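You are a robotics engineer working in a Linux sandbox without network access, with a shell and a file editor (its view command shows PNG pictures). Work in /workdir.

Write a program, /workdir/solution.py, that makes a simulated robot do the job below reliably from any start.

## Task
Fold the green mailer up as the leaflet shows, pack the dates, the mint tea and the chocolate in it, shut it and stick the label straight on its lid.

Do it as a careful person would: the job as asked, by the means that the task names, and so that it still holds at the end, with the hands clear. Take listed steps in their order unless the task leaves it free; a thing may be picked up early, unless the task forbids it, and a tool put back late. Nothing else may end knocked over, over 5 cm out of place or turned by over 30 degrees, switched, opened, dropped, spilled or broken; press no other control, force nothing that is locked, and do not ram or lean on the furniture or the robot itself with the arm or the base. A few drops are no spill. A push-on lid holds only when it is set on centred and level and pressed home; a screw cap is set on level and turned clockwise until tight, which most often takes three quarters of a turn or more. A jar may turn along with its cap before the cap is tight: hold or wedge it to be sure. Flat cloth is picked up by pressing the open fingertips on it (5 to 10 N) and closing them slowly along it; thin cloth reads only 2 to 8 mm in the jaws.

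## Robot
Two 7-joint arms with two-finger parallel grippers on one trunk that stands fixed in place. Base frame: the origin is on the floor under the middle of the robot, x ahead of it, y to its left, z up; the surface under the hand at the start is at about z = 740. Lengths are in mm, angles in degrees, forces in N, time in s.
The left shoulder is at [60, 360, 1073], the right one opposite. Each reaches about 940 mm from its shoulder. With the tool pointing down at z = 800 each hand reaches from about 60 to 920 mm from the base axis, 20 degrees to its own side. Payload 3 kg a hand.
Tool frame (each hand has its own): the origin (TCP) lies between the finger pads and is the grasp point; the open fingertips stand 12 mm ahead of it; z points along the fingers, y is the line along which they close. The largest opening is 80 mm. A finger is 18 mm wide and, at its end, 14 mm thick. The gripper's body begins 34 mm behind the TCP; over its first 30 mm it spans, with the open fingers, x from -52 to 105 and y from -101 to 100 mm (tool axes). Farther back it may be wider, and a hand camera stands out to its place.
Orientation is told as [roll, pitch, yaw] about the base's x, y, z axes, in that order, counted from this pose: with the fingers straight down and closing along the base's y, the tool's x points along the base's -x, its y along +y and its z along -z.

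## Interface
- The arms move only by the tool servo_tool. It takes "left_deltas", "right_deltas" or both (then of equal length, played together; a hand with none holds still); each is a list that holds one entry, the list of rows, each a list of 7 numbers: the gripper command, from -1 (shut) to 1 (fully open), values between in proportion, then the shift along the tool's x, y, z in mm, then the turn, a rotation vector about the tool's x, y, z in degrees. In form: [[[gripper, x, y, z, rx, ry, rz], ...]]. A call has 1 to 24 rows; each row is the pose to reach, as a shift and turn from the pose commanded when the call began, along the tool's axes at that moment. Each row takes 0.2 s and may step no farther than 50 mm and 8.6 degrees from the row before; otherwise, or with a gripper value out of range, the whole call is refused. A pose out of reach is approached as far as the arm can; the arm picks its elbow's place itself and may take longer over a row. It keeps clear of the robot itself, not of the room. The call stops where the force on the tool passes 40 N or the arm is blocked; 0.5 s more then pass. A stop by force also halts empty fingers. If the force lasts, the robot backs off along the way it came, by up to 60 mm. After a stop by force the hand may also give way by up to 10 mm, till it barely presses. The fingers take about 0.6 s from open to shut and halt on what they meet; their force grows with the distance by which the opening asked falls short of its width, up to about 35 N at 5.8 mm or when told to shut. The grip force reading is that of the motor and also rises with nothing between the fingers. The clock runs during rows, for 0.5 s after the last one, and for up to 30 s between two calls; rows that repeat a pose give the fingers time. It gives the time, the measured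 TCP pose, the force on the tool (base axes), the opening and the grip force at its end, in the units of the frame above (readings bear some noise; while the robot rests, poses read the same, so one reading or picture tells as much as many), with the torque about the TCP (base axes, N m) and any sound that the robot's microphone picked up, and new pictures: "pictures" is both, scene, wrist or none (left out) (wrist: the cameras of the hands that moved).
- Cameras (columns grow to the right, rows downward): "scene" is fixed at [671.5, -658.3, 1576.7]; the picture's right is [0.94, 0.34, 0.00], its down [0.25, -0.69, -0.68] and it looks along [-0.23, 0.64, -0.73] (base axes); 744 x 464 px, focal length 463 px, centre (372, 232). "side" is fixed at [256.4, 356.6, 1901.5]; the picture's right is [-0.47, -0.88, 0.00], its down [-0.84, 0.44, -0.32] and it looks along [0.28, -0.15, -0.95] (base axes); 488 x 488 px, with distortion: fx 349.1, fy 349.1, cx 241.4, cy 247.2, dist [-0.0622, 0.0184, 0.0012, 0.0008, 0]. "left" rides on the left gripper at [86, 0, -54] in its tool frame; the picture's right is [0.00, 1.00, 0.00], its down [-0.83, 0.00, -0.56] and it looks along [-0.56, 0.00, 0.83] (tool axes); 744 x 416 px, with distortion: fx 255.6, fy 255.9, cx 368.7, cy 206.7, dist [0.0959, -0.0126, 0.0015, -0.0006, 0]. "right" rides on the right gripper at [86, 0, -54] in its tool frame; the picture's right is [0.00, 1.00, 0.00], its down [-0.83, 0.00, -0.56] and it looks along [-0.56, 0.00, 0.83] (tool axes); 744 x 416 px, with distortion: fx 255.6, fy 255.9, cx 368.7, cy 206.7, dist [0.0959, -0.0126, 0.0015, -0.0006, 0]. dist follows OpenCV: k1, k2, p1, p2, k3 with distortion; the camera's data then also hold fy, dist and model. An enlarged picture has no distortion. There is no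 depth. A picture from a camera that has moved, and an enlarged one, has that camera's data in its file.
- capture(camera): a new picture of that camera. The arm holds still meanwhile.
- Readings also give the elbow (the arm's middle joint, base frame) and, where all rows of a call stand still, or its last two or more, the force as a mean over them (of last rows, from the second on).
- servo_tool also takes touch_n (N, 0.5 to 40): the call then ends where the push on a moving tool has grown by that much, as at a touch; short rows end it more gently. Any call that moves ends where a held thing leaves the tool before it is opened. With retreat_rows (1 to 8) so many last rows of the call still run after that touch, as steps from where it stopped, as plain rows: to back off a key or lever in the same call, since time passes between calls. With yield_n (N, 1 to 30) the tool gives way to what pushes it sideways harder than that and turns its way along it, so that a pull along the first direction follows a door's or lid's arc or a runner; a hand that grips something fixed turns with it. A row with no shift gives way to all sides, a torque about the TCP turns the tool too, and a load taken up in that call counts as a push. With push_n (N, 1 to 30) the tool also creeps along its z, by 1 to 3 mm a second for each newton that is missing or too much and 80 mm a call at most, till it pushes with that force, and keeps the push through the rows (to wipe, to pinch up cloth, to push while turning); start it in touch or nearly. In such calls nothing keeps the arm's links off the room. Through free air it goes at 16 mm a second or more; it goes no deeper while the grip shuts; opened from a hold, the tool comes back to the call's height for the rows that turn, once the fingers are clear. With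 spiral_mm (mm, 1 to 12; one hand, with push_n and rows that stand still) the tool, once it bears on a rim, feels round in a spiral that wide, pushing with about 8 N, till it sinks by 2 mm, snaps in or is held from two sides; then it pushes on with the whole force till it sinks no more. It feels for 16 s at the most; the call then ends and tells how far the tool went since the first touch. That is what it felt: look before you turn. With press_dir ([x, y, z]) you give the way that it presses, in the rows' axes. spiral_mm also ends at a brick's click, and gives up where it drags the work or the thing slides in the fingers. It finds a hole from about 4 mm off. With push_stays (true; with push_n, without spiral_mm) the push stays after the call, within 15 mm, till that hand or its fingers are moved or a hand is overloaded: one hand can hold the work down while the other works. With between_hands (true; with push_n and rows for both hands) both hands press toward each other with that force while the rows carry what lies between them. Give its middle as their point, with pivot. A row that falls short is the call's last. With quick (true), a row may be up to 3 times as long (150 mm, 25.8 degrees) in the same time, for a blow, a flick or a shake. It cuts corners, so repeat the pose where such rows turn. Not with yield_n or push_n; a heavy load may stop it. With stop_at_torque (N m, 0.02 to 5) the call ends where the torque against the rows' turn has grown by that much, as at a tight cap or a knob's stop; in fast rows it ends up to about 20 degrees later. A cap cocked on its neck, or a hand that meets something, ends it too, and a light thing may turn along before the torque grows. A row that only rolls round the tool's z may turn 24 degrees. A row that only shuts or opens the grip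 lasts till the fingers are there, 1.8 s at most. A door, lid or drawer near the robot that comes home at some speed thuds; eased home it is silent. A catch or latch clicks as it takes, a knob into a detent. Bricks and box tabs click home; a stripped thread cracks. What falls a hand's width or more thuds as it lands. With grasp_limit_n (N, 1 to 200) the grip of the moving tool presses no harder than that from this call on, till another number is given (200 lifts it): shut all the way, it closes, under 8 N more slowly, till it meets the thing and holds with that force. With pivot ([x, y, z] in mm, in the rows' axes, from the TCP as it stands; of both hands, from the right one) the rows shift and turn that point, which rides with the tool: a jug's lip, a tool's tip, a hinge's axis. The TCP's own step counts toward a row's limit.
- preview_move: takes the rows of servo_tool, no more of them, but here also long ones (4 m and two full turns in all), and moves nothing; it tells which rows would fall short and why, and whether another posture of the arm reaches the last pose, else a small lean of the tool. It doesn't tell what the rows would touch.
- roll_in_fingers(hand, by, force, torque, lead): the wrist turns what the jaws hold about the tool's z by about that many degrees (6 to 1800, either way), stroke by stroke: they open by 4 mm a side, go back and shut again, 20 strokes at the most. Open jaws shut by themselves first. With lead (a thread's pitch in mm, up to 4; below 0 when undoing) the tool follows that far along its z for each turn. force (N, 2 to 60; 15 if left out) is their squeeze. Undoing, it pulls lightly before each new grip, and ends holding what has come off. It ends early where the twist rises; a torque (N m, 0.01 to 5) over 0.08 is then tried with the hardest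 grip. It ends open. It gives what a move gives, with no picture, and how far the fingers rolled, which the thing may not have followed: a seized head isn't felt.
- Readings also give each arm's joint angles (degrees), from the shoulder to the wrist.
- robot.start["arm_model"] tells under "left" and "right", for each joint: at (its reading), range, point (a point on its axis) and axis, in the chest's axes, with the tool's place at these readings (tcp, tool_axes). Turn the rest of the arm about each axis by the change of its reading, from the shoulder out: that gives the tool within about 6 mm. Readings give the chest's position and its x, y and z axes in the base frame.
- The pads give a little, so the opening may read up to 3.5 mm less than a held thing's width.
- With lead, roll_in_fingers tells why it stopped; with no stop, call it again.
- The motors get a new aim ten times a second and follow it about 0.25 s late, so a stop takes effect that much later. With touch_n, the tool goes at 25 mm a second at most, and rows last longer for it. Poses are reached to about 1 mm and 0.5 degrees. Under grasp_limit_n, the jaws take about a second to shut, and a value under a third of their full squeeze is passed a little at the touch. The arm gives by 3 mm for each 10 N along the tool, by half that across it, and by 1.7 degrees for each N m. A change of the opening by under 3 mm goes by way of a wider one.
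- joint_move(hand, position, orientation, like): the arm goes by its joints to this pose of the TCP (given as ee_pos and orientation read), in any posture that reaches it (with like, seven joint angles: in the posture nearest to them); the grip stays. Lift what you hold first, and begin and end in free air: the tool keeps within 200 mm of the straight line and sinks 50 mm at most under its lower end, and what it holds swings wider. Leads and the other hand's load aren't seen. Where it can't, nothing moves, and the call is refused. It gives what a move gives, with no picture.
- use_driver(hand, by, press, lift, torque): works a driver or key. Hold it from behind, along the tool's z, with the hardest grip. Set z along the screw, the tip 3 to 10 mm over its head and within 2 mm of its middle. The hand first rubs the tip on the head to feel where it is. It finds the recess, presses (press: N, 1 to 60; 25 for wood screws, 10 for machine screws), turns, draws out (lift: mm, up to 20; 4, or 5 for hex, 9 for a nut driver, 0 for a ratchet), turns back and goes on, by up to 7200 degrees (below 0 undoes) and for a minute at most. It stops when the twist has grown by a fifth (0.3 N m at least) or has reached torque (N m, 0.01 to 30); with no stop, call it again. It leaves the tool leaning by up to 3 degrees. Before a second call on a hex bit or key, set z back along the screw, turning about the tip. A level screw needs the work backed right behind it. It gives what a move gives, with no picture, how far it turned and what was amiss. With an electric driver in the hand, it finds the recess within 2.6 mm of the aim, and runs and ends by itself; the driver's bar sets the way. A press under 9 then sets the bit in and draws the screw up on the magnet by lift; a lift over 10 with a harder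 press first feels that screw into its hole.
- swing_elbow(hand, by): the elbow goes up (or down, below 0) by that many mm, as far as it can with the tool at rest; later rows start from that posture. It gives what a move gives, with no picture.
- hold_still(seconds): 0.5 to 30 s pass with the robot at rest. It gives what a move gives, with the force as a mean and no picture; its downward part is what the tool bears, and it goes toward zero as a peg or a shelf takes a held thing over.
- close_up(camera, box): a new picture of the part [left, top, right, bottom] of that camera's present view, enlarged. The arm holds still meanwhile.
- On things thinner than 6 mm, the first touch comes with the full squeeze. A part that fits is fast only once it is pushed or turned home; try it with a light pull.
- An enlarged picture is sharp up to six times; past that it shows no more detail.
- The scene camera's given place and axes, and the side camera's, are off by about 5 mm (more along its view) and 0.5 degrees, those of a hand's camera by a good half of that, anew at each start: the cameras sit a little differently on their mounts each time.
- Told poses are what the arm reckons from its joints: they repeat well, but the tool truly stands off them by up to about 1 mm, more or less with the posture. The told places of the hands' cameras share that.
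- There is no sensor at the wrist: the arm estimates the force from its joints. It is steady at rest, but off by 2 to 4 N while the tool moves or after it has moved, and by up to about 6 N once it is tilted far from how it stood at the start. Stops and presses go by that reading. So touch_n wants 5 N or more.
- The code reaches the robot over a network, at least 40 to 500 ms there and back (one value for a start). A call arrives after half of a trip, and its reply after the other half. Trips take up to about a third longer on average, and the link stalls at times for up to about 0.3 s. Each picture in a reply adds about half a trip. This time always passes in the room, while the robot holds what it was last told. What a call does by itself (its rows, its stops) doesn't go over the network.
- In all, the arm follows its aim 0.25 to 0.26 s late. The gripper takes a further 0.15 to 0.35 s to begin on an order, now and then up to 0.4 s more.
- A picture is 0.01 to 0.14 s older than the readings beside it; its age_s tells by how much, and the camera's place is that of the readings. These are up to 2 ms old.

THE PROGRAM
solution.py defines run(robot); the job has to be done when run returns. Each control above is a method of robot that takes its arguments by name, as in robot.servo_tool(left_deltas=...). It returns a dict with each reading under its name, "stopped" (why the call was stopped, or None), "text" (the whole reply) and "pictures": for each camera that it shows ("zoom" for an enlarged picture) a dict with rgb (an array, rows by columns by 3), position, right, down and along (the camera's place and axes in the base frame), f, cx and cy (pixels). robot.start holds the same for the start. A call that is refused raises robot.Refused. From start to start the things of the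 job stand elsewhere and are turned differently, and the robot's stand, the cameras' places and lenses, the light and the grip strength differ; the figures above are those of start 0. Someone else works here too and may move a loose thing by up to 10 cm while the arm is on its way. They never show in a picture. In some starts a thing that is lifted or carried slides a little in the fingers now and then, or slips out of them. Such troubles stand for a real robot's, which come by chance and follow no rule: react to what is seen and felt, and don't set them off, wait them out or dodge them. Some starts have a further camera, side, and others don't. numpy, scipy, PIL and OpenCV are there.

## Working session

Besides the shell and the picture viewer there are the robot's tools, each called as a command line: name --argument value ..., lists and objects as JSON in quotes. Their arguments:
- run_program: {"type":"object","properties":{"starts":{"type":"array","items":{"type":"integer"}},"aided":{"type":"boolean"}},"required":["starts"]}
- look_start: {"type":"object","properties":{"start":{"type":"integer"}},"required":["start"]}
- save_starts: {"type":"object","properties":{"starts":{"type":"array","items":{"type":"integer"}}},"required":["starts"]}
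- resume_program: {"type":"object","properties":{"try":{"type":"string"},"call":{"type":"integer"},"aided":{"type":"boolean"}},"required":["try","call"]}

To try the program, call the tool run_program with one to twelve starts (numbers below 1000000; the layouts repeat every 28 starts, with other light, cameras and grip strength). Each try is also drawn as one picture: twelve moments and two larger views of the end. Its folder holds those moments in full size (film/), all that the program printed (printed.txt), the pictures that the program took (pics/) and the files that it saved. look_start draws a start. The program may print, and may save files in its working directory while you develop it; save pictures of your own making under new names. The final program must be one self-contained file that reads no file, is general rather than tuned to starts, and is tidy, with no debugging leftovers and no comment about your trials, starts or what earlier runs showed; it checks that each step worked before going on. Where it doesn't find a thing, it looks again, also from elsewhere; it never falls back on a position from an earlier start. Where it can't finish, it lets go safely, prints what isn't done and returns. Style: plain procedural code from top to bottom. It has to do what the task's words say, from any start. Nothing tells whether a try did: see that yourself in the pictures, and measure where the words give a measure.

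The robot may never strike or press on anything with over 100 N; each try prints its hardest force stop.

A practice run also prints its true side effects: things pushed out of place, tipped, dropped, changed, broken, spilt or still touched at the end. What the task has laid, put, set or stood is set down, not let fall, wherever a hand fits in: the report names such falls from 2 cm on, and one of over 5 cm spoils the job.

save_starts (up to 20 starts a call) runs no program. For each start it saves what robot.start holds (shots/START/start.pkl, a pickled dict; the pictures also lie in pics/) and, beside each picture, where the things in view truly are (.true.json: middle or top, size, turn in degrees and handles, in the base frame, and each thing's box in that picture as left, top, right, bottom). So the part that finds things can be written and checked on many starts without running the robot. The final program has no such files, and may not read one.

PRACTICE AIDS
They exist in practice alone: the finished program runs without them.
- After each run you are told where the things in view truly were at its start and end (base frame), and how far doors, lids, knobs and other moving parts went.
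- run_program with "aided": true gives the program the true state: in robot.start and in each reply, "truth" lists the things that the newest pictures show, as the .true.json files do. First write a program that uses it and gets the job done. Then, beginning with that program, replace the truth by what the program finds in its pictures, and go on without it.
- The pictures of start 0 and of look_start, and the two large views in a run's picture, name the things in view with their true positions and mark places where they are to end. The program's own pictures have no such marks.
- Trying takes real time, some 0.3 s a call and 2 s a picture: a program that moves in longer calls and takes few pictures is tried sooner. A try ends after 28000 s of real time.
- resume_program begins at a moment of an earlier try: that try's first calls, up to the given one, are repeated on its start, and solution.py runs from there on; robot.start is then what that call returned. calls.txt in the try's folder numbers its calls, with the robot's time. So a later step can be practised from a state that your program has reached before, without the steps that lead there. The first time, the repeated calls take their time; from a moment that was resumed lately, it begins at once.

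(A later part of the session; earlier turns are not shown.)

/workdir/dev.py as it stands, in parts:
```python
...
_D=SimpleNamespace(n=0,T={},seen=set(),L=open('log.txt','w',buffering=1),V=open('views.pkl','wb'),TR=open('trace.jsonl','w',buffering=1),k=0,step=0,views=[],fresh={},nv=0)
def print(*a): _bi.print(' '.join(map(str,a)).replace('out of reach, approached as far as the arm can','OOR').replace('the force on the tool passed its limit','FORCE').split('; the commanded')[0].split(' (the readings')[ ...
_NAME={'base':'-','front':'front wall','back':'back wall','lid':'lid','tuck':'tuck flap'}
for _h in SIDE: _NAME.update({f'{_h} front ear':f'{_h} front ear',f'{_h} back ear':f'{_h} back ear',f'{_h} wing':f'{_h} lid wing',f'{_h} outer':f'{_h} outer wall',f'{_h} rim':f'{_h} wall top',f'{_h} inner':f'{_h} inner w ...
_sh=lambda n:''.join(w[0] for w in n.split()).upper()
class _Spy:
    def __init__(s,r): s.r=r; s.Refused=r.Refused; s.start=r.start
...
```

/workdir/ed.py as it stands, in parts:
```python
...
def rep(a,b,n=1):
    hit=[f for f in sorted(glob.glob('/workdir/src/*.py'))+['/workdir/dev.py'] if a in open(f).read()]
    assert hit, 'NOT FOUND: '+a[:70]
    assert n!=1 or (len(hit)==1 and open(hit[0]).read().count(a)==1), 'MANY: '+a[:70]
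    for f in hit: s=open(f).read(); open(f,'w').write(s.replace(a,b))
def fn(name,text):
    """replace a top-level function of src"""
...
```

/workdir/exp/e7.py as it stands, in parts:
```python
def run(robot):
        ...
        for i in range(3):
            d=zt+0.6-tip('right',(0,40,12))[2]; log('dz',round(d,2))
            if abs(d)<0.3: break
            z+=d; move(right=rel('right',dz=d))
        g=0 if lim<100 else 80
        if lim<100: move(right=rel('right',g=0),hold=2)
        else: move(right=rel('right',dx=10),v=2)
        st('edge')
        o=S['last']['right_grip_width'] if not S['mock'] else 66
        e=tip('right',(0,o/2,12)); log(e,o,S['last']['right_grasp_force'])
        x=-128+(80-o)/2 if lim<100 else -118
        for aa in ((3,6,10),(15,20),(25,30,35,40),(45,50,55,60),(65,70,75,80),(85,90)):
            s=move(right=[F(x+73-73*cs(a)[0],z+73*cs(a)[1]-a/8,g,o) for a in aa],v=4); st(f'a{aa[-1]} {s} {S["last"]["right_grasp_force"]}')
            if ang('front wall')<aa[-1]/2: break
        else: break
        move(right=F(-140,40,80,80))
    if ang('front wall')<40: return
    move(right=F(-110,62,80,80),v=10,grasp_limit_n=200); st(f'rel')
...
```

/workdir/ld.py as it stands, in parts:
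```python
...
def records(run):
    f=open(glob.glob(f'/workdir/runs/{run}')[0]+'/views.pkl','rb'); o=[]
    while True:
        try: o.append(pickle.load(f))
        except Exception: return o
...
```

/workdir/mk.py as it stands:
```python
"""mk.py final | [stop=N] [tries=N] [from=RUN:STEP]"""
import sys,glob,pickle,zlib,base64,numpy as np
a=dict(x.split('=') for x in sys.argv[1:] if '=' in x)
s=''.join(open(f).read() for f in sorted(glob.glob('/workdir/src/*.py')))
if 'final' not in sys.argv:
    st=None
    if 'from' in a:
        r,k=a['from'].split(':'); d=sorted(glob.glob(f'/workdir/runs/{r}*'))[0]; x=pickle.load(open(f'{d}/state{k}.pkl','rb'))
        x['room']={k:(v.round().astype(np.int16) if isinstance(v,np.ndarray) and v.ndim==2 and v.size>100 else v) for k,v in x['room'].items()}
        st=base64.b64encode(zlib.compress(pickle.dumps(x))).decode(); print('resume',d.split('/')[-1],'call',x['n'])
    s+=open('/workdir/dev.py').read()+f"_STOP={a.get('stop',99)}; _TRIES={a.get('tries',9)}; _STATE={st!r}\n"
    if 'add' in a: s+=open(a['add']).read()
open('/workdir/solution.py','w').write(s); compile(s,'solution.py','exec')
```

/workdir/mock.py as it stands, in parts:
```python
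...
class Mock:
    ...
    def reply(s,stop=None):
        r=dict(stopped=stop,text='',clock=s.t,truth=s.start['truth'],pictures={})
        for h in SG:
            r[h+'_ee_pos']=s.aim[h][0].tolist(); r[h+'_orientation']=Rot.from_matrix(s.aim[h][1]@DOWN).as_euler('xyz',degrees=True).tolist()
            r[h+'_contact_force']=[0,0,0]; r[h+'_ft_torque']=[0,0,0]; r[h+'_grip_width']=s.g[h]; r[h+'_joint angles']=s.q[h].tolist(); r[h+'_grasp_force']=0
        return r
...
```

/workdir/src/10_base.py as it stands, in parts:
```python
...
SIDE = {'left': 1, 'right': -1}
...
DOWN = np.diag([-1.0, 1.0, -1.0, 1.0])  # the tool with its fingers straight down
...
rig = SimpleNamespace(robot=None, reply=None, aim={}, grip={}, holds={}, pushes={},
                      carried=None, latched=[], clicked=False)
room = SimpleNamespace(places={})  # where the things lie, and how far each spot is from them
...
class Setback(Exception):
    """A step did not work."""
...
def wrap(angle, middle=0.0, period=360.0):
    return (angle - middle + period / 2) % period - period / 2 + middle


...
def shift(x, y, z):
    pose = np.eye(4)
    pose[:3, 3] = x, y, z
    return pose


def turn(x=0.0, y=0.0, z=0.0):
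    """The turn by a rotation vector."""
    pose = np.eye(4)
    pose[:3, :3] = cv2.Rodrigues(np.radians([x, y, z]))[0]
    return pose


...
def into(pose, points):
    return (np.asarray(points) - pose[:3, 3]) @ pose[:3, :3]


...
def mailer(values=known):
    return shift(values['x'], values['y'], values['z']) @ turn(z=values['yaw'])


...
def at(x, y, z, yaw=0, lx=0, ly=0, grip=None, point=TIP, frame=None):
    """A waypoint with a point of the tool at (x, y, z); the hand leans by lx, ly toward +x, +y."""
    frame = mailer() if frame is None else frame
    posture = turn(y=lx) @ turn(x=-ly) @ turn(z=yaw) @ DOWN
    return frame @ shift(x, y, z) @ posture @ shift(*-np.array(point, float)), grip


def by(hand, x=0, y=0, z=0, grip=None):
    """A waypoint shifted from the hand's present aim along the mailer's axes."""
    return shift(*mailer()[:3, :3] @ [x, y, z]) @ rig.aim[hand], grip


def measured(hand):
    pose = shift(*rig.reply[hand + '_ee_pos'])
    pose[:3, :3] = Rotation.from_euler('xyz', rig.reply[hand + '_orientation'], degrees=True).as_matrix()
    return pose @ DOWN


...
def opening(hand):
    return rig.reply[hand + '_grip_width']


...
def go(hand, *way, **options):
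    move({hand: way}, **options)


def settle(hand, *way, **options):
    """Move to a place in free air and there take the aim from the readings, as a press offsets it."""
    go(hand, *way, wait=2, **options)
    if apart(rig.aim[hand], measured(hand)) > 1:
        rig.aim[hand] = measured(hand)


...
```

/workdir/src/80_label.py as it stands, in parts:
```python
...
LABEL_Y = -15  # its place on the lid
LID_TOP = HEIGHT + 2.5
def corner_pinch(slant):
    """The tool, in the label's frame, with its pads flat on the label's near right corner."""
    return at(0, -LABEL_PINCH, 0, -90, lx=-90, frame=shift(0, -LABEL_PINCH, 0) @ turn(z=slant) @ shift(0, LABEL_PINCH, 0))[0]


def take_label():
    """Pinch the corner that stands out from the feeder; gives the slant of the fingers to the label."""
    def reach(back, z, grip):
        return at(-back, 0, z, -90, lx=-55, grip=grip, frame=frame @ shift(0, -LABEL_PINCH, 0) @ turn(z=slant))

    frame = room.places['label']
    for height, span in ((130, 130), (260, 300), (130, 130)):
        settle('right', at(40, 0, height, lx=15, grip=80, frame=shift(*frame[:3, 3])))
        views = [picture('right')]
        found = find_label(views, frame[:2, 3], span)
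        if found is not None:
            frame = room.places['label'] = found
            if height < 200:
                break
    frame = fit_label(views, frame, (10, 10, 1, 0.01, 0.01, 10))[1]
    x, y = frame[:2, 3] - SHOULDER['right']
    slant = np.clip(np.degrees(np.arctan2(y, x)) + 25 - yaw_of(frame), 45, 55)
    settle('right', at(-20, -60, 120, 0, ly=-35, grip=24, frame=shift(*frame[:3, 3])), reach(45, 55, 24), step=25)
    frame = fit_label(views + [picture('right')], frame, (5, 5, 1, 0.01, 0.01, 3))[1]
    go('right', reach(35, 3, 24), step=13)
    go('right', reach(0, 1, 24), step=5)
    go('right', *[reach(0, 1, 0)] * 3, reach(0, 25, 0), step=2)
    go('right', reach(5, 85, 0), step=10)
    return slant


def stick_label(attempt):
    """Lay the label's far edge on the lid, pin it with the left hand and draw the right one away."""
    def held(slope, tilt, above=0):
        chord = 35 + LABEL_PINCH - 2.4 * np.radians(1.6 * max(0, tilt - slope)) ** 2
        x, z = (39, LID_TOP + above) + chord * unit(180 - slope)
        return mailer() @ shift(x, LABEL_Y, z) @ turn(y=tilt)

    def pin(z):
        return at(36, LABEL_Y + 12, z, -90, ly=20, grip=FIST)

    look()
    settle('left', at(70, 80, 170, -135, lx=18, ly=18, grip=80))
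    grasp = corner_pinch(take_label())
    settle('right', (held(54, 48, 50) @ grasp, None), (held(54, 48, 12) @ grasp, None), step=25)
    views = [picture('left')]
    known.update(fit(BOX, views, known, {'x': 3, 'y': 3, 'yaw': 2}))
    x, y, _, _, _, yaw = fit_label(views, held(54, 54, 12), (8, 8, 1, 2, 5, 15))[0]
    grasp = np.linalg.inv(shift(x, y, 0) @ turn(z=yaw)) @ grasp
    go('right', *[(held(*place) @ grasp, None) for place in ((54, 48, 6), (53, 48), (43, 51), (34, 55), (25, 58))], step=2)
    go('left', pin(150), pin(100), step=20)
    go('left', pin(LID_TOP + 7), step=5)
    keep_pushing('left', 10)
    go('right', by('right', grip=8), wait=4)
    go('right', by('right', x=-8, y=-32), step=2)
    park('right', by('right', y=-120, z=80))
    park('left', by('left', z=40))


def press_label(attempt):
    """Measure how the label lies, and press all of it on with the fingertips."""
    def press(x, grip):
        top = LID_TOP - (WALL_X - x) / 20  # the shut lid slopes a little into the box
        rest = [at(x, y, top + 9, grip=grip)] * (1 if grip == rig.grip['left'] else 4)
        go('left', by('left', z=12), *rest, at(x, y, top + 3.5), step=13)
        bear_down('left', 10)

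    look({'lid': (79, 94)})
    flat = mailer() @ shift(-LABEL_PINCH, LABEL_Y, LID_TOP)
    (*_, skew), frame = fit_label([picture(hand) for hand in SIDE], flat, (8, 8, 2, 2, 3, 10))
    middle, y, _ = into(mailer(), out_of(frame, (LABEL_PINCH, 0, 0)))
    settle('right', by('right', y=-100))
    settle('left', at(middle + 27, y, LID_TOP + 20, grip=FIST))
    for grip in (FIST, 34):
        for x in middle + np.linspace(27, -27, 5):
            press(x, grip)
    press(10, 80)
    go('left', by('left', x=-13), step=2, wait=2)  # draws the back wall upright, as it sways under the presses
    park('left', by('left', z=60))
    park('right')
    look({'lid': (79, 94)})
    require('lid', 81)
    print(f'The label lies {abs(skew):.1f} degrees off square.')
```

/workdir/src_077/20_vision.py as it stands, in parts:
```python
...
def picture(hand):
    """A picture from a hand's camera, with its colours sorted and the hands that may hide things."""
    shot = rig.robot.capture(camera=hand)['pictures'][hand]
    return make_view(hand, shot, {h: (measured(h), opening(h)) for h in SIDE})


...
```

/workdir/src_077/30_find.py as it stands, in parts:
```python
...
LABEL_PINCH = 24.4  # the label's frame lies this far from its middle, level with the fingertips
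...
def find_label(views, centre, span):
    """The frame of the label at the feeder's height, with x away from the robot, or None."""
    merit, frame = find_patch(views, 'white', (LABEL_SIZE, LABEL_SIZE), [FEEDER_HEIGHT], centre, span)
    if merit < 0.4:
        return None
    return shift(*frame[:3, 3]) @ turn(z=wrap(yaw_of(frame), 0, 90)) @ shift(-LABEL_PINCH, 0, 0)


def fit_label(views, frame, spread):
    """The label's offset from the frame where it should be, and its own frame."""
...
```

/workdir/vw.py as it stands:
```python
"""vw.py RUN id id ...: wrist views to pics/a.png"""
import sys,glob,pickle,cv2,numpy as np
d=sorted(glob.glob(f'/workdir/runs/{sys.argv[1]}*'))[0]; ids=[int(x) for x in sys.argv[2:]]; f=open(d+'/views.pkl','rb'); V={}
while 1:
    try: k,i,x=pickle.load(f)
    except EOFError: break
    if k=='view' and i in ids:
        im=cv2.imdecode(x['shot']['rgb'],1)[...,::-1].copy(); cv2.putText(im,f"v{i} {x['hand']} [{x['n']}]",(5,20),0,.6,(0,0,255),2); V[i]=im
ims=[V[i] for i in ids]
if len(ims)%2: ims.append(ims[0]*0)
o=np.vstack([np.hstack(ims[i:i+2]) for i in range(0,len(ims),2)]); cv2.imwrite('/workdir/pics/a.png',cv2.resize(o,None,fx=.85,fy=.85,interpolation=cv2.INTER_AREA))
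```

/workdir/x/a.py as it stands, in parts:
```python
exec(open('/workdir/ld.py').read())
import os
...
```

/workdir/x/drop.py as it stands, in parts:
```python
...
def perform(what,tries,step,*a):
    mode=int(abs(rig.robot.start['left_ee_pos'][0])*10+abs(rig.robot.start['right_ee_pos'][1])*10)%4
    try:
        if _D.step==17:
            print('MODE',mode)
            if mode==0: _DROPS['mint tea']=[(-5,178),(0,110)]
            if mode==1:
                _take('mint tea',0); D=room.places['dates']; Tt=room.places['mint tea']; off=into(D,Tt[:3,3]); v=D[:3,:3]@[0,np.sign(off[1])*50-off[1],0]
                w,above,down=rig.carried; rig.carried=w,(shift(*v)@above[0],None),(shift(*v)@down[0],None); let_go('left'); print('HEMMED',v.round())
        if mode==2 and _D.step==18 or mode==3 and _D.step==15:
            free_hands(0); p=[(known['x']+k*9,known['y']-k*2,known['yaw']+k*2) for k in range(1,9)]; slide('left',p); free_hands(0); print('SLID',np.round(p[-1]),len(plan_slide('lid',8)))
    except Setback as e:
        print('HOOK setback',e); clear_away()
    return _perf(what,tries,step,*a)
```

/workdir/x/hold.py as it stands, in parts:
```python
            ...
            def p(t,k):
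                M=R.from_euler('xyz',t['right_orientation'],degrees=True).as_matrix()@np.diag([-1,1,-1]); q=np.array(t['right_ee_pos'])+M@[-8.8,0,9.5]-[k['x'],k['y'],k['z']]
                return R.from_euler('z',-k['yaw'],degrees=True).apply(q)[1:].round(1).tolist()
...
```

View /workdir/pics/a.png

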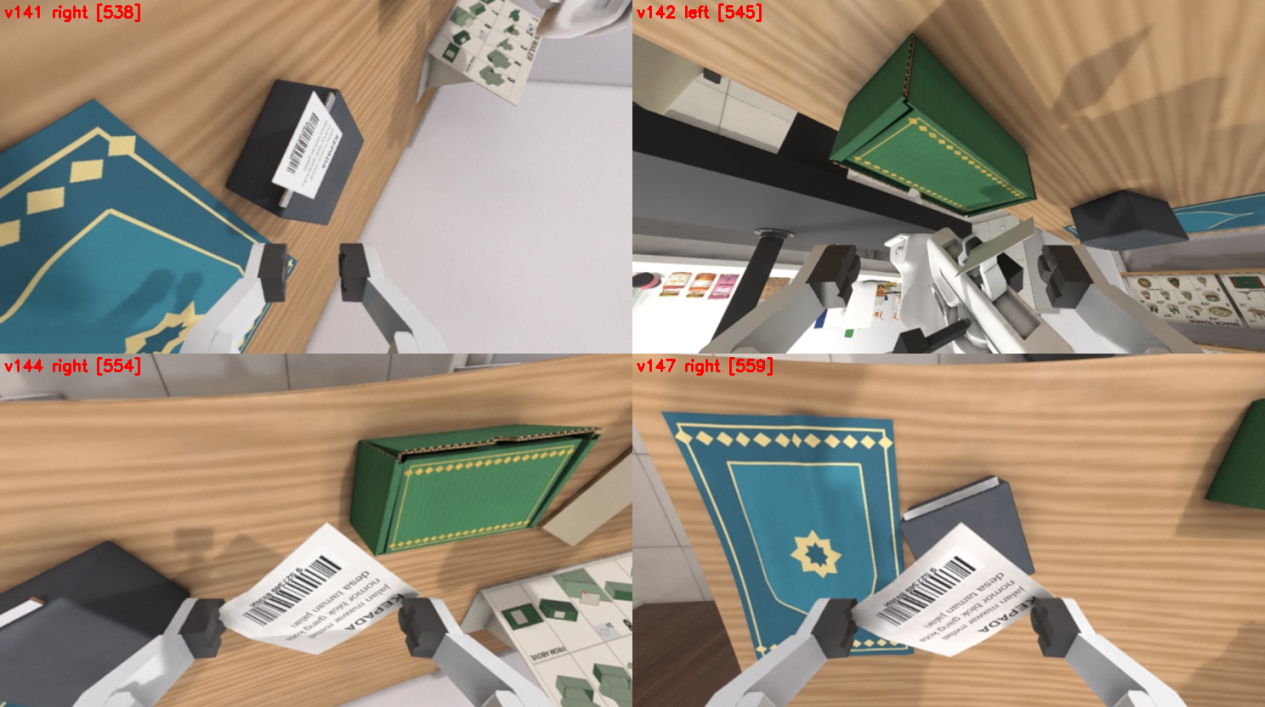

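```bash
cd /workdir && cat ld.py; cat > x/lab.py <<'E'
exec(open('/workdir/ld.py').read())
import os,json
for run in sorted(glob.glob('/workdir/runs/'+sys.argv[1])):
    run=os.path.basename(run)
    try: R=records(run)
    except Exception: continue
    V={i:d for k,i,d in R if k=='view'}
    L=[r for r in R if r[0]=='label']
    if len(L)<3: continue
    t0=V[L[1][1]]['truth'].get('label'); v=V[L[2][1]]; t=v['truth'].get('label')
    T=[json.loads(l) for l in open(f'/workdir/runs/{run}/trace.jsonl')]
    T=[x for x in T if any('take_label' in w for w in x['where'])][:7]
    if not t0 or not t: continue
    n=V[L[1][1]]['n']; a=[x for x in T if x['n']==n+2][0]; b=[x for x in T if x['n']==n+3][0]
    F=shift(*t0['centre'])@turn(z=t0['yaw']+90)
    P=shift(*a['right_ee_pos']); P[:3,:3]=Rotation.from_euler('xyz',a['right_orientation'],degrees=True).as_matrix(); P=P@DOWN
    Q=np.linalg.inv(F)@P
    H=v['hands']['right'][0]
    print(run[1:].replace('_start',':').ljust(10),'tcp',Q[:3,3].round(1),'slant',round(np.degrees(np.arctan2(Q[1,2],Q[0,2]))),'w',b['right_grip_width'],b['right_grasp_force'],'dt',round(b['clock']-a['clock'],1),'held',into(H,t['centre']).round(0),t['tilt'],round(wrap(t['yaw']+90-v['known']['yaw'])))
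E
python3 x/lab.py '0[78]*'
```

```text
import pickle,glob,time,sys,json
for f in sorted(glob.glob('/workdir/src/*.py')): exec(compile(open(f).read(),f,'exec'))
from PIL import Image
def records(run):
    f=open(glob.glob(f'/workdir/runs/{run}')[0]+'/views.pkl','rb'); o=[]
    while True:
        try: o.append(pickle.load(f))
        except Exception: return o
def mkview(d):
    v=make_view(d['hand'],{**d['shot'],'rgb':cv2.imdecode(d['shot']['rgb'],1)},d['hands']); v.truth=d['truth']; v.known=d['known']; v.n=d['n']; return v
def views(run,ids=None): return [mkview(d) for k,i,d in records(run) if k=='view' and (ids is None or i in ids)]
def draw(view,values=None,sheet=BOX,k=1,colour=None):
    im=view.shot['rgb'] if colour is None else np.uint8(np.dstack([view.colours[colour]*255]*3))
    im=cv2.resize(im,None,fx=k,fy=k,interpolation=cv2.INTER_CUBIC)
    if values:
        f=match(sheet,view,values,2)
        for p,s in zip(f.pixels,f.strength): cv2.circle(im,tuple(((p+.5)*k*16).astype(int)-8),20,(255,255,0) if s else (255,0,0),-1,cv2.LINE_AA,4)
    return im
def tile(ims,cols=2,scale=1,out='/workdir/pics/a.png'):
    ims=list(ims); ims+=[ims[0]*0]*(-len(ims)%cols)
    im=np.vstack([np.hstack(ims[i:i+cols]) for i in range(0,len(ims),cols)])
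    Image.fromarray(cv2.resize(im,None,fx=scale,fy=scale,interpolation=cv2.INTER_AREA)).save(out)
NAME={'front':'front wall','back':'back wall','lid':'lid','tuck':'tuck flap'}
for _h in SIDE: NAME.update({f'{_h} front ear':f'{_h} front ear',f'{_h} back ear':f'{_h} back ear',f'{_h} wing':f'{_h} lid wing',f'{_h} outer':f'{_h} outer wall',f'{_h} rim':f'{_h} wall top',f'{_h} inner':f'{_h} inner wall'})
def true_values(values,T):
    v=dict(values); m=T.get('green mailer')
    if m: v.update(x=m['centre'][0],y=m['centre'][1],yaw=wrap(m['yaw']+90))
    v.update({n:T['green mailer '+k]['now'] for n,k in NAME.items() if 'green mailer '+k in T}); return v
def crop(view,values,size=(620,400),colour=None):
    """overlay, cropped round the mailer"""
    p=project(view,placed(panel_poses(values),BOX.owner,BOX.points),values); p=p[in_picture(view,p)]; lo,hi=p.min(0)-12,p.max(0)+12
    k=min(size/(hi-lo)); c=(lo+hi)/2; M=np.array([[k,0,size[0]/2-k*c[0]],[0,k,size[1]/2-k*c[1]]])
    im=cv2.warpAffine(view.shot['rgb'] if colour is None else np.uint8(np.dstack([view.colours[colour]*255]*3)),M,size,flags=cv2.INTER_CUBIC); f=match(BOX,view,values,3)
    for q,s in zip(f.pixels@M[:,:2]+M[:,2],f.strength): cv2.circle(im,tuple((q*16).astype(int)),24,(255,255,0) if s else (255,0,0),-1,cv2.LINE_AA,4)
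    return im
70:2       tcp [-31.9 -31.2   9.3] slant 45 w 0.3 43.7 dt 4.2 held [-4. -4. 47.] 54 -1
70:20      tcp [-32.1 -32.6   8.3] slant 50 w 0.3 35.8 dt 4.0 held [-6. -3. 47.] 54 0
70:24      tcp [-33.1 -32.1   9.6] slant 46 w 0.3 33.4 dt 3.9 held [-4. -4. 48.] 54 -1
72:14      tcp [-32.4 -32.1  10.6] slant 45 w 0.2 21.6 dt 4.2 held [-4. -3. 49.] 54 0
72:18      tcp [-30.3 -32.1   9.6] slant 55 w 0.4 42.1 dt 4.1 held [-10.  -3.  46.] 54 0Traceback (most recent call last):
  File "/workdir/x/lab.py", line 14, in <module>
    n=V[L[1][1]]['n']; a=[x for x in T if x['n']==n+2][0]; b=[x for x in T if x['n']==n+3][0]
                         ~~~~~~~~~~~~~~~~~~~~~~~~~~~~~^^^
IndexError: list index out of range
```

```bash
cd /workdir && sed -i "s/for w in x\['where'\])\]\[:7\]/for w in x['where'])]/" x/lab.py && sed -i "s/    n=V\[L\[1\]\[1\]\]\['n'\];/    if not [x for x in T if x['n']==V[L[1][1]]['n']+3]: continue\n    n=V[L[1][1]]['n'];/" x/lab.py && python3 x/lab.py '0[78]*' | tail -n +6
```

```text
72:3       tcp [-32.5 -32.3   9. ] slant 45 w 0.3 22.5 dt 4.1 held [-3. -3. 48.] 54 0
72:6       tcp [-32.7 -31.6   9.6] slant 45 w 0.0 40.0 dt 4.0 held [-6. -4. 51.] 54 -1
72:9       tcp [-32.1 -31.8   8.3] slant 46 w 0.0 31.6 dt 4.3 held [-5. -3. 50.] 54 -1
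73:10      tcp [-31.  -32.5   9.3] slant 45 w 0.2 30.3 dt 4.3 held [-2. -3. 50.] 53 -1
73:11      tcp [-30.2 -31.7  10.5] slant 45 w 0.2 30.8 dt 4.4 held [-2. -4. 50.] 54 -1
73:12      tcp [-28.3 -34.7   7. ] slant 55 w 0.3 21.9 dt 4.4 held [-7. -2. 45.] 54 -1
73:13      tcp [-30.5 -31.1   8.8] slant 45 w 0.3 24.9 dt 4.3 held [-12. -40.  45.] 91 86
73:15      tcp [-29.7 -31.8   7.8] slant 45 w 0.4 28.9 dt 4.1 held [-2. -3. 49.] 54 0
73:16      tcp [-31.4 -32.6   9.1] slant 48 w 0.4 40.0 dt 4.3 held [-5. -3. 47.] 54 0
73:17      tcp [-31.4 -29.9   8.2] slant 50 w 0.3 23.7 dt 4.1 held [-8. -3. 45.] 54 0
73:19      tcp [-30.7 -32.9   8.5] slant 46 w 0.3 36.2 dt 4.1 held [-2. -3. 50.] 54 -1
73:4       tcp [-32.3 -30.5   9.6] slant 45 w 0.3 26.6 dt 4.0 held [-5. -3. 46.] 54 -1
73:7       tcp [-29.3 -33.1   9.3] slant 55 w 0.2 23.3 dt 3.8 held [-7. -4. 45.] 54 -1
73:8       tcp [-32.2 -30.8   9.3] slant 45 w 0.4 26.8 dt 4.0 held [-4. -3. 47.] 54 -1
74:13      tcp [-31.1 -30.8   9.4] slant 45 w 0.3 25.6 dt 4.1 held [-3. -3. 46.] 54 -1
75:28      tcp [-30.9 -31.2   8.8] slant 45 w 0.2 35.3 dt 4.0 held [-4. -3. 49.] 54 0
75:29      tcp [-31.8 -32.3   8.9] slant 45 w 0.2 25.1 dt 4.0 held [-3. -4. 50.] 54 -1
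75:33      tcp [-30.9 -31.8   9.6] slant 46 w 0.3 41.5 dt 4.0 held [-4. -4. 46.] 54 -1
75:41      tcp [-31.5 -30.7   9.2] slant 45 w 0.1 41.3 dt 4.0 held [-4. -2. 46.] 54 -1
75:49      tcp [-32.3 -30.5   9.8] slant 44 w 0.3 29.4 dt 4.1 held [-4. -4. 47.] 54 -1
75:50      tcp [-29.7 -32.2   9. ] slant 45 w 0.4 30.3 dt 4.0 held [-3. -4. 47.] 54 -1
75:51      tcp [-31.9 -31.5   8.2] slant 45 w 0.3 24.8 dt 4.4 held [-3. -2. 47.] 54 -1
75:53      tcp [-33.5 -30.5   9.5] slant 45 w 0.2 30.5 dt 4.2 held [-6. -4. 46.] 54 -1
75:54      tcp [-32.2 -30.5   9.8] slant 45 w 0.3 24.5 dt 4.1 held [-5. -4. 47.] 54 -1
75:55      tcp [-32.1 -31.2   9.3] slant 46 w 0.3 28.5 dt 4.1 held [-4. -3. 47.] 54 -1
80:102614  tcp [-30.6 -31.    9.4] slant 45 w 4.4 43.3 dt 4.2 held [ 1. 28. 36.] 35 -18
80:406553  tcp [-30.7 -31.1   9.3] slant 44 w 0.3 30.2 dt 4.2 held [-3. -3. 46.] 54 -1
80:455264  tcp [-28.4 -33.7   7.5] slant 55 w 0.2 23.7 dt 4.0 held [-7. -3. 45.] 54 -1
80:48429   tcp [-31.2 -31.5   8.2] slant 50 w 0.3 26.7 dt 4.2 held [-6. -3. 46.] 54 -1
80:500976  tcp [-31.1 -31.4   9.5] slant 45 w 0.1 44.3 dt 4.1 held [-3. -4. 46.] 54 -2
80:672825  tcp [-31.2 -31.2   9.6] slant 44 w 0.3 32.4 dt 4.0 held [-3. -3. 47.] 54 -1
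80:680047  tcp [-31.7 -32.5   9.4] slant 45 w 0.3 28.9 dt 4.3 held [-2. -3. 50.] 54 -1
80:690412  tcp [-30.9 -32.2   9.7] slant 48 w 0.3 22.3 dt 4.2 held [-5. -3. 48.] 54 -1
80:706207  tcp [-31.3 -32.2   9.1] slant 45 w 0.4 32.2 dt 4.1 held [-3. -3. 47.] 54 -1
80:725677  tcp [-31.5 -31.9   9.6] slant 45 w 0.0 44.3 dt 4.1 held [-3. -4. 49.] 53 -1
80:739159  tcp [-31.1 -31.9   9.8] slant 45 w 0.3 29.1 dt 4.3 held [-5. -4. 47.] 54 -1
80:774961  tcp [-32.3 -30.5  10. ] slant 46 w 0.2 37.2 dt 4.1 held [-5. -4. 46.] 54 -1
```

```bash
cd /workdir && cat ed.py && sed -n 528,545p runs/080_start102614/calls.txt | cut -c1-150; grep -c "held thing left" runs/080_start102614/log.txt; grep "Setback" runs/080_start102614/log.txt | cut -c1-200; diff <(grep -A24 'def take_label' src_077/80_label.py) <(grep -A24 'def take_label' src/80_label.py); ls runs/073_start13; grep -A26 'def take_label' runs/073_start13/solution.py 2>/dev/null | tail -7
```

```text
import glob
def rep(a,b,n=1):
    hit=[f for f in sorted(glob.glob('/workdir/src/*.py'))+['/workdir/dev.py'] if a in open(f).read()]
    assert hit, 'NOT FOUND: '+a[:70]
    assert n!=1 or (len(hit)==1 and open(hit[0]).read().count(a)==1), 'MANY: '+a[:70]
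    for f in hit: s=open(f).read(); open(f,'w').write(s.replace(a,b))
def fn(name,text):
    """replace a top-level function of src"""
    import re
    for f in sorted(glob.glob('/workdir/src/*.py')):
        s=open(f).read(); m=re.search(r'^def '+name+r'\(.*?(?=^\n\n\S|\Z)',s,re.S|re.M)
        if m:
            new=text.strip('\n')+'\n' if text.strip() else ''
            open(f,'w').write((s[:m.start()]+new+s[m.end():]+('\n' if m.end()==len(s) else '')).replace('\n\n\n\n\n','\n\n\n').replace('\n\n\n\n','\n\n\n')); return
    raise Exception('no '+name)
528 1251.1 s servo_tool
529 1251.4 s capture
530 1251.9 s capture
531 1253.2 s capture
532 1253.7 s capture
533 1254.2 s capture
534 1259.2 s servo_tool
535 1262.2 s servo_tool
536 1262.5 s capture
537 1266.8 s servo_tool
538 1267.2 s capture
539 1269.2 s servo_tool
540 1271.7 s servo_tool
541 1275.9 s servo_tool
542 1278.1 s servo_tool
543 1283.8 s servo_tool
544 1284.8 s servo_tool
545 1285.1 s capture
4
Setback in raising the front wall: stopped in row 12 (right hand): FORCE at 40 N
Setback in packing the dates: stopped in row 9 (left hand): the held thing left the tool
Setback in packing the chocolate: stopped in row 11 (left hand): the held thing left the tool
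Setback in sticking the label on: the label is not where it should be
Setback in sticking the label on: the label is not where it should be
Setback in sticking the label on: the label is not where it should be
Setback in sticking the label on: the label is not where it should be
calls.txt
film
film.png
log.txt
pics
printed.txt
scenes.json
solution.py
state0.pkl
state1.pkl
state10.pkl
state11.pkl
state12.pkl
state13.pkl
state14.pkl
state15.pkl
state16.pkl
state17.pkl
state18.pkl
state19.pkl
state2.pkl
state20.pkl
state21.pkl
state3.pkl
state4.pkl
state5.pkl
state6.pkl
state7.pkl
state8.pkl
state9.pkl
trace.jsonl
views.pkl
    go('right', reach(0, 1, 24), step=5)
    go('right', *[reach(0, 1, 0)] * 3, reach(0, 25, 0), step=2)
    go('right', reach(5, 85, 0), step=10)
    return slant


def stick_label(attempt):
```

```bash
cd /workdir && diff <(sed -n '/^def corner_pinch/,/^def press_label/p' runs/073_start13/solution.py) <(sed -n '/^def corner_pinch/,/^def press_label/p' src/80_label.py); grep -A8 '^#21' runs/073_start13/log.txt | cut -c1-200; python3 - <<'E'
import json
for l in open('/workdir/runs/073_start13/trace.jsonl'):
    t=json.loads(l)
    if t['step']==21 and any('label' in w for w in t['where']) and t['n']<460: print(t['n'],t['clock'],t['where'][-1],t['right_ee_pos'],t['right_contact_force'],t['right_grip_width'],t['stopped'])
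E
```

```text
#21 [420] t=1041 sticking the label on
  [422] v112 q.91(272) (462,-50,5) err(0.5,0.4,0.1)
  label v113 [-0.3, -0.7, 0.7, 0.0, -0.0, -0.4] ('err', [1.2, 0.6, 0.6], np.float64(-0.4))
  label v114 [-0.2, -0.5, 0.4, -0.0, -0.0, 0.2] ('err', [0.9, 0.2, 1.1], np.float64(-0.2))
  ![432] ['stick_label:1419'] ['right hand OOR: row 17 (row 17: joint 6 at its end (1 is at the shoulder); short by 16.0 mm and 0.0 degrees)']
Setback in sticking the label on: a pose is out of reach
  [442] v116 q.91(254) (461,-50,5) err(0.4,0.3,0.1)
  [444] v118 q.91(256) (461,-50,5) err(0.5,0.4,0.1)
Setback in sticking the label on: the label is not where it should be
423 1049.2 stick_label:1417 [458.7, -254.5, 917.5] [0.5, -0.2, 1.2] 79.5 None
424 1051.9 take_label:1387 [558.5, -407.9, 956.9] [1.9, 0.0, 1.0] 79.5 None
426 1057.3 take_label:1397 [458.2, -455.0, 877.4] [0.5, -3.0, 0.8] 23.8 None
428 1059.9 take_label:1399 [467.4, -451.0, 825.9] [1.5, -1.3, 1.6] 23.8 None
429 1062.4 take_label:1400 [498.7, -436.8, 823.8] [-0.9, -2.9, -0.2] 23.8 None
430 1066.7 take_label:1401 [498.3, -436.9, 847.5] [1.3, -1.0, -1.3] 0.3 None
431 1069.0 take_label:1402 [494.1, -438.6, 907.4] [0.1, -2.8, -0.5] 0.3 None
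432 1073.3 stick_label:1419 [462.8, -97.9, 916.6] [-0.6, -2.2, 1.8] 0.3 None
433 1075.2 stick_label:1419 [469.0, -146.7, 918.0] [-0.1, 0.9, 1.3] 0.3 None
445 1101.0 stick_label:1417 [459.9, -254.2, 921.5] [0.7, -0.7, 0.5] 80.1 None
446 1103.7 take_label:1387 [560.7, -408.5, 956.2] [0.2, -0.2, 0.6] 80.1 None
448 1107.1 take_label:1387 [561.0, -408.1, 1086.0] [0.1, 0.5, -0.6] 80.1 None
450 1110.8 take_label:1387 [710.4, -527.3, 956.3] [-0.3, 1.5, 1.2] 80.1 None
```

```bash
cd /workdir && cp -r src src_080 && python3 - <<'E'
exec(open('ed.py').read())
rep("carried=None, latched=[], clicked=False)","carried=None, latched=[], clicked=False, label_grasp=None)")
rep('''"""Pinch the corner that stands out from the feeder; gives the slant of the fingers to the label."""''','''"""Pinch the corner that stands out from the feeder, closing only as far as the rising label can tilt."""''')
rep("""    go('right', *[reach(0, 1, 0)] * 3, reach(0, 25, 0), step=2)
    go('right', reach(5, 85, 0), step=10)
    return slant
""","""    rig.label_grasp = corner_pinch(slant)
    go('right', *[reach(0, 1, 6)] * 5, reach(0, 10, 6), reach(0, 25, 0), step=2)
    go('right', reach(5, 85, 0), step=10)


def flatten_label():
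    \"\"\"The label clings to the lower finger; if it stands askew there, the jaws do not shut and try again.\"\"\"
    for grip in (0, 30, 50, 70):
        if opening('right') > 1.5:
            go('right', *[by('right', grip=grip)] * 5, *[by('right', grip=gap) for gap in range(min(grip, 16), -1, -4)], wait=4)
    if opening('right') > 1.5:
        raise Setback('the label is jammed between the fingers')
""")
rep("""    grasp = corner_pinch(take_label())
""","""    if rig.label_grasp is None:
        take_label()
    flatten_label()
    grasp = rig.label_grasp
""")
E
cat > x/lb1.py <<'E'
def _lab(tag):
    for c in ('right','scene'):
        rig.robot.capture(camera=c); t=_D.fresh.get('label')
        if t: break
    print('  LAB',tag,'w',opening('right'),rig.reply['right_grasp_force'],'F',rig.reply['right_contact_force'],t and (into(measured('right'),t['centre']).round(1).tolist(),t['centre'],t['tilt'],t['yaw']))
_fl=flatten_label
def flatten_label():
    _lab('before'); picture('right')
    try: _fl()
    finally: _lab('after')
    if _D.mode=='B':
        _D.mode='done'; raise Setback('forced')
_run2=run
def run(robot):
    global _PATCH
    _D.mode='A' if robot.start['clock']>1270 else 'B'
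    def _PATCH():
        rig.reply=robot.start; rig.label_grasp=None
        if _D.mode=='A':
            rig.label_grasp=corner_pinch(45); _D.n=542
            for h in SIDE: rig.aim[h]=measured(h)
            rig.grip['right']=0
    _run2(robot)
_look2=look
def look(*a,**k):
    if _D.mode=='A': _D.mode='done'; return
    _look2(*a,**k)
E
python3 mk.py from=080_start102614:22 add=x/lb1.py
```

```text
resume 080_start102614 call 531
```

resume_program --try "080_start102614" --call 542 --aided true

```text
start 102614: the program ran to its end; ended at 1469 s after 73 calls; force stops 1, the hardest at 40 N; side effects: parcel label is still touched; picture: runs/081_start102614/film.png
truly, at the start (base frame, mm): green mailer middle [608.0, -91.0, 741.0], turned -107.0 degrees; dates middle [492.0, 386.0, 757.0], turned 58.0 degrees; green mailer inside top [612.0, -92.0, 743.0], turned -107.0 degrees; mint tea middle [564.0, 342.0, 757.0], turned 58.0 degrees; chocolate middle [636.0, 297.0, 757.0], turned 58.0 degrees; label middle [527.0, -460.0, 815.0], turned -69.0 degrees; beige work board middle [564.0, 342.0, 744.0], turned 58.0 degrees; green mailer right back ear middle [654.0, -234.0, 741.0], turned to 0.0 degrees (shut 90.0, open 0.0); green mailer right outer wall middle [567.0, -225.0, 741.0], turned to -0.0 degrees (shut 90.0, open 0.0); green mailer right wall top middle [555.0, -263.0, 741.0], turned to 0.0 degrees (shut 90.0, open 0.0); green mailer right inner wall middle [543.0, -300.0, 741.0], turned to 0.0 degrees (shut 90.0, open 0.0); green mailer right lid wing middle [739.0, -256.0, 741.0], turned to 0.0 degrees (shut 90.0, open 0.0); label feeder middle [572.0, -443.0, 777.0], turned -69.0 degrees; green mailer right front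 ear middle [489.0, -183.0, 741.0], turned to -0.0 degrees (shut 90.0, open 0.0); green mailer back wall middle [693.0, -117.0, 741.0], turned to -0.0 degrees (shut 90.0, open 0.0); green mailer lid middle [775.0, -143.0, 741.0], turned to -0.0 degrees (shut 90.0, open 0.0)
truly, at the end (base frame, mm): green mailer middle [495.0, -39.0, 741.0], turned -93.0 degrees; dates middle [500.0, -43.0, 751.0], turned -93.0 degrees; green mailer inside top [499.0, -39.0, 743.0], turned -93.0 degrees; mint tea middle [499.0, -38.0, 766.0], turned -93.0 degrees; chocolate middle [499.0, -37.0, 782.0], turned 87.0 degrees; label middle [448.0, -269.0, 904.0], turned -3.0 degrees; green mailer left wall top middle [500.0, 61.0, 815.0], turned to 86.2 degrees (shut 90.0, open 0.0); green mailer right wall top middle [490.0, -139.0, 814.0], turned to 94.7 degrees (shut 90.0, open 0.0); green mailer left outer wall middle [500.0, 65.0, 778.0], turned to 89.6 degrees (shut 90.0, open 0.0); green mailer left front ear middle [468.0, 63.0, 778.0], turned to 89.4 degrees (shut 90.0, open 0.0); green mailer right outer wall middle [489.0, -142.0, 778.0], turned to 89.6 degrees (shut 90.0, open 0.0); green mailer right front ear middle [458.0, -137.0, 778.0], turned to 89.4 degrees (shut 90.0, open 0.0); green mailer left lid wing middle [503.0, 51.0, 785.0], turned to 93.2 degrees (shut 90.0, open 0.0); green mailer left inner wall middle [500.0, 57.0, 779.0], turned to 93.2 degrees (shut 90.0, open 0.0); green mailer right lid wing middle [494.0, -128.0, 786.0], turned to 95.3 degrees (shut 90.0, open 0.0); green mailer right inner wall middle [490.0, -135.0, 778.0], turned to 84.7 degrees (shut 90.0, open 0.0)
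truly, parts that move: green mailer right back ear turns from 90 (shut) to 0 (open) degrees: 0 at the start, -27.8 to 149.3 on the way, 89.5 at the end; green mailer right outer wall turns from 90 (shut) to 0 (open) degrees: -0 at the start, -0 to 90.3 on the way, 89.6 at the end; green mailer right wall top turns from 90 (shut) to 0 (open) degrees: 0 at the start, -0.1 to 95 on the way, 94.7 at the end; green mailer right inner wall turns from 90 (shut) to 0 (open) degrees: 0 at the start, -0.1 to 112.2 on the way, 84.7 at the end; green mailer right lid wing turns from 90 (shut) to 0 (open) degrees: 0 at the start, 0 to 162.8 on the way, 95.3 at the end; green mailer right front ear turns from 90 (shut) to 0 (open) degrees: -0 at the start, -17.3 to 147.9 on the way, 89.4 at the end; green mailer back wall turns from 90 (shut) to 0 (open) degrees: -0 at the start, -0 to 148.1 on the way, 90.3 at the end; green mailer lid turns from 90 (shut) to 0 (open) degrees: -0 at the start, -94.7 to 92.4 on the way, 92.3 at the end
```

```bash
cd /workdir; cut -c1-220 runs/081_start102614/log.txt; python3 vw.py 081_start102614 0 1
```

```text
#22 [542] t=1278 sticking the label on
  LAB before w 4.4 42.4 F [0.0, 2.2, 1.0] ([0.8, 26.5, 38.5], [526.0, -462.0, 908.0], 8, -68.0)
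  LAB after w 9.6 43.1 F [0.6, 0.3, 1.4] ([19.6, -0.2, 21.3], [497.0, -481.0, 896.0], 33, -20.0)
Setback in sticking the label on: the label is jammed between the fingers
  T B=90 L=92 T=87 LFE=89 LBE=90 LW=93 LO=90 LR=86 LI=93
  [559] v2 q.90(256) (496,-38,-3) err(0.7,0.6,-0.1) RI=90/85
  [561] v4 q.89(240) (496,-38,-3) err(0.7,0.6,-0.1) RI=90/85
  LAB before w 79.5 0.1 F [2.1, -0.5, 1.0] ([2.3, -13.1, 10.1], [462.0, -250.0, 909.0], 10, -44.0)
  LAB after w 0.7 42.8 F [0.9, 1.1, 0.2] ([12.6, -8.0, 15.6], [452.0, -243.0, 905.0], 74, -2.0)
Setback in sticking the label on: the label is not where it should be
  T F=85 RFE=89 RW=95 RO=90 RR=95 RI=85
  [580] v8 q.89(284) (496,-39,-3) err(1.0,0.5,-0.1) RI=90/85
  [582] v10 q.89(285) (496,-39,-3) err(1.0,0.5,-0.1) RI=90/85
  LAB before w 79.9 0.0 F [-1.2, 1.2, -0.1] ([12.5, -27.9, 5.7], [448.0, -267.0, 909.0], 21, -4.0)
  LAB after w 0.4 43.0 F [-1.1, 1.0, -0.5] ([12.6, -7.7, 15.3], [449.0, -245.0, 905.0], 75, -3.0)
Setback in sticking the label on: the label is not where it should be
  [598] v14 q.89(280) (496,-38,-3) err(0.8,0.6,-0.1) RI=90/85
  [600] v16 q.89(282) (496,-38,-3) err(0.8,0.6,-0.1) RI=90/85
  LAB before w 79.9 0.0 F [1.9, -0.6, -0.1] ([11.9, -28.1, 5.7], [449.0, -267.0, 909.0], 18, -4.0)
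  LAB after w 0.4 42.8 F [0.8, -0.3, -0.8] ([12.1, -7.8, 15.2], [450.0, -245.0, 905.0], 75, -3.0)
Setback in sticking the label on: the label is not where it should be
GAVE UP
END t= 1468.3
```

View /workdir/pics/a.png

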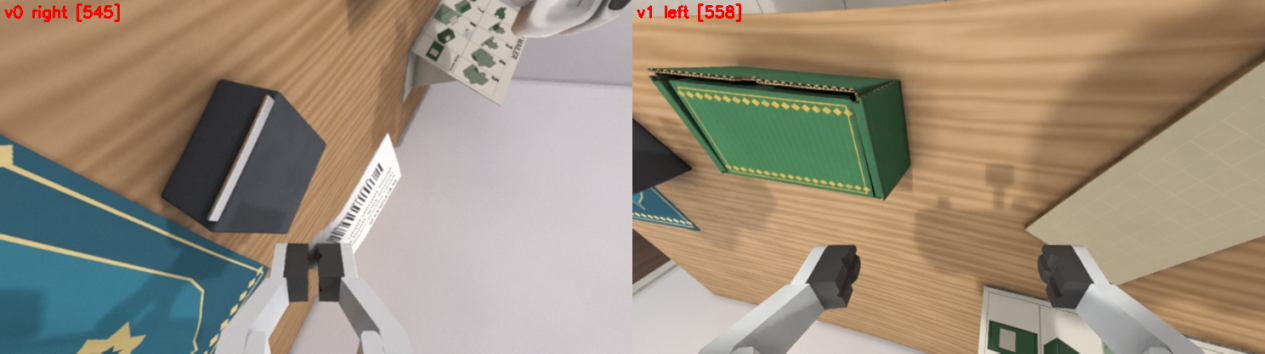

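```bash
cd /workdir && python3 - <<'E'
exec(open('ed.py').read())
rep("clicked=False, label_grasp=None)","clicked=False, slant=None)")
fn('flatten_label','')
fn('corner_pinch','''
def label_grasp():
    """The tool in the label's frame. Jaws that could not shut have not laid the label flat on their pads."""
    return at(0, 0, 0, -90, lx=-90 if opening('right') < 1.5 else -52, frame=shift(0, -LABEL_PINCH, 0) @ turn(z=rig.slant))[0]
''')
rep("    rig.label_grasp = corner_pinch(slant)\n","")
rep("@ shift(0, -LABEL_PINCH, 0) @ turn(z=slant))","@ shift(0, -LABEL_PINCH, 0) @ turn(z=rig.slant))")
rep("    slant = np.clip(","    rig.slant = np.clip(")
rep("""lx=15, grip=80, frame=shift(*frame[:3, 3])))
        views = [picture('right')]
        found = find_label(views, frame[:2, 3], span)
""","""lx=15, grip=0 if rig.slant else 80, frame=shift(*frame[:3, 3])))
        views = [picture('right')]
        found = find_label(views, frame[:2, 3], span)
        if found is None and rig.slant:
            return  # it was taken before a setback and still clings to the lower finger
""")
rep("""    if rig.label_grasp is None:
        take_label()
    flatten_label()
    grasp = rig.label_grasp
""","""    take_label()
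    grasp = label_grasp()
""")
rep("""    look()
    settle('left', at(70, 80""","""    look()
    if attempt:
        with suppress(Setback):
            return label_on_lid()
    settle('left', at(70, 80""")
rep("""    flat = mailer() @ shift(-LABEL_PINCH, LABEL_Y, LID_TOP)
    (*_, skew), frame = fit_label([picture(hand) for hand in SIDE], flat, (8, 8, 2, 2, 3, 10))
""","""    (*_, skew), frame = label_on_lid()
""")
rep("def stick_label(attempt):","""def label_on_lid():
    flat = mailer() @ shift(-LABEL_PINCH, LABEL_Y, LID_TOP)
    return fit_label([picture(hand) for hand in SIDE], flat, (8, 8, 2, 2, 3, 10))


def stick_label(attempt):""")
E
cat > x/lb1.py <<'E'
_run2=run
def run(robot):
    global _PATCH
    _D.mode='A'
    def _PATCH():
        rig.reply=robot.start; rig.slant=45; _D.n=542
        for h in SIDE: rig.aim[h]=measured(h)
        rig.grip['right']=0
    _run2(robot)
_look2=look
def look(*a,**k):
    if _D.mode=='A': return
    _look2(*a,**k)
_tl=take_label
def take_label():
    if _D.mode=='A': _D.mode='done'; return
    _tl()
E
python3 mk.py from=080_start102614:22 add=x/lb1.py tries=2; sed -n 1,60p src/80_label.py
```

```text
resume 080_start102614 call 531

# ---------------------------------------------------------------- the label

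LABEL_Y = -15  # its place on the lid
LID_TOP = HEIGHT + 2.5


def label_grasp():
    """The tool in the label's frame. Jaws that could not shut have not laid the label flat on their pads."""
    return at(0, 0, 0, -90, lx=-90 if opening('right') < 1.5 else -52, frame=shift(0, -LABEL_PINCH, 0) @ turn(z=rig.slant))[0]


def take_label():
    """Pinch the corner that stands out from the feeder, closing only as far as the rising label can tilt."""
    def reach(back, z, grip):
        return at(-back, 0, z, -90, lx=-55, grip=grip, frame=frame @ shift(0, -LABEL_PINCH, 0) @ turn(z=rig.slant))

    frame = room.places['label']
    for height, span in ((130, 130), (260, 300), (130, 130)):
        settle('right', at(40, 0, height, lx=15, grip=0 if rig.slant else 80, frame=shift(*frame[:3, 3])))
        views = [picture('right')]
        found = find_label(views, frame[:2, 3], span)
        if found is None and rig.slant:
            return  # it was taken before a setback and still clings to the lower finger
        if found is not None:
            frame = room.places['label'] = found
            if height < 200:
                break
    frame = fit_label(views, frame, (10, 10, 1, 0.01, 0.01, 10))[1]
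    x, y = frame[:2, 3] - SHOULDER['right']
    rig.slant = np.clip(np.degrees(np.arctan2(y, x)) + 25 - yaw_of(frame), 45, 55)
    settle('right', at(-20, -60, 120, 0, ly=-35, grip=24, frame=shift(*frame[:3, 3])), reach(45, 55, 24), step=25)
    frame = fit_label(views + [picture('right')], frame, (5, 5, 1, 0.01, 0.01, 3))[1]
    go('right', reach(35, 3, 24), step=13)
    go('right', reach(0, 1, 24), step=5)
    go('right', *[reach(0, 1, 6)] * 5, reach(0, 10, 6), reach(0, 25, 0), step=2)
    go('right', reach(5, 85, 0), step=10)


def label_on_lid():
    flat = mailer() @ shift(-LABEL_PINCH, LABEL_Y, LID_TOP)
    return fit_label([picture(hand) for hand in SIDE], flat, (8, 8, 2, 2, 3, 10))


def stick_label(attempt):
    """Lay the label's far edge on the lid, pin it with the left hand and draw the right one away."""
    def held(slope, tilt, above=0):
        chord = 35 + LABEL_PINCH - 2.4 * np.radians(1.6 * max(0, tilt - slope)) ** 2
        x, z = (39, LID_TOP + above) + chord * unit(180 - slope)
        return mailer() @ shift(x, LABEL_Y, z) @ turn(y=tilt)

    def pin(z):
        return at(36, LABEL_Y + 12, z, -90, ly=20, grip=FIST)

    look()
    if attempt:
        with suppress(Setback):
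            return label_on_lid()
    settle('left', at(70, 80, 170, -135, lx=18, ly=18, grip=80))
    take_label()
```

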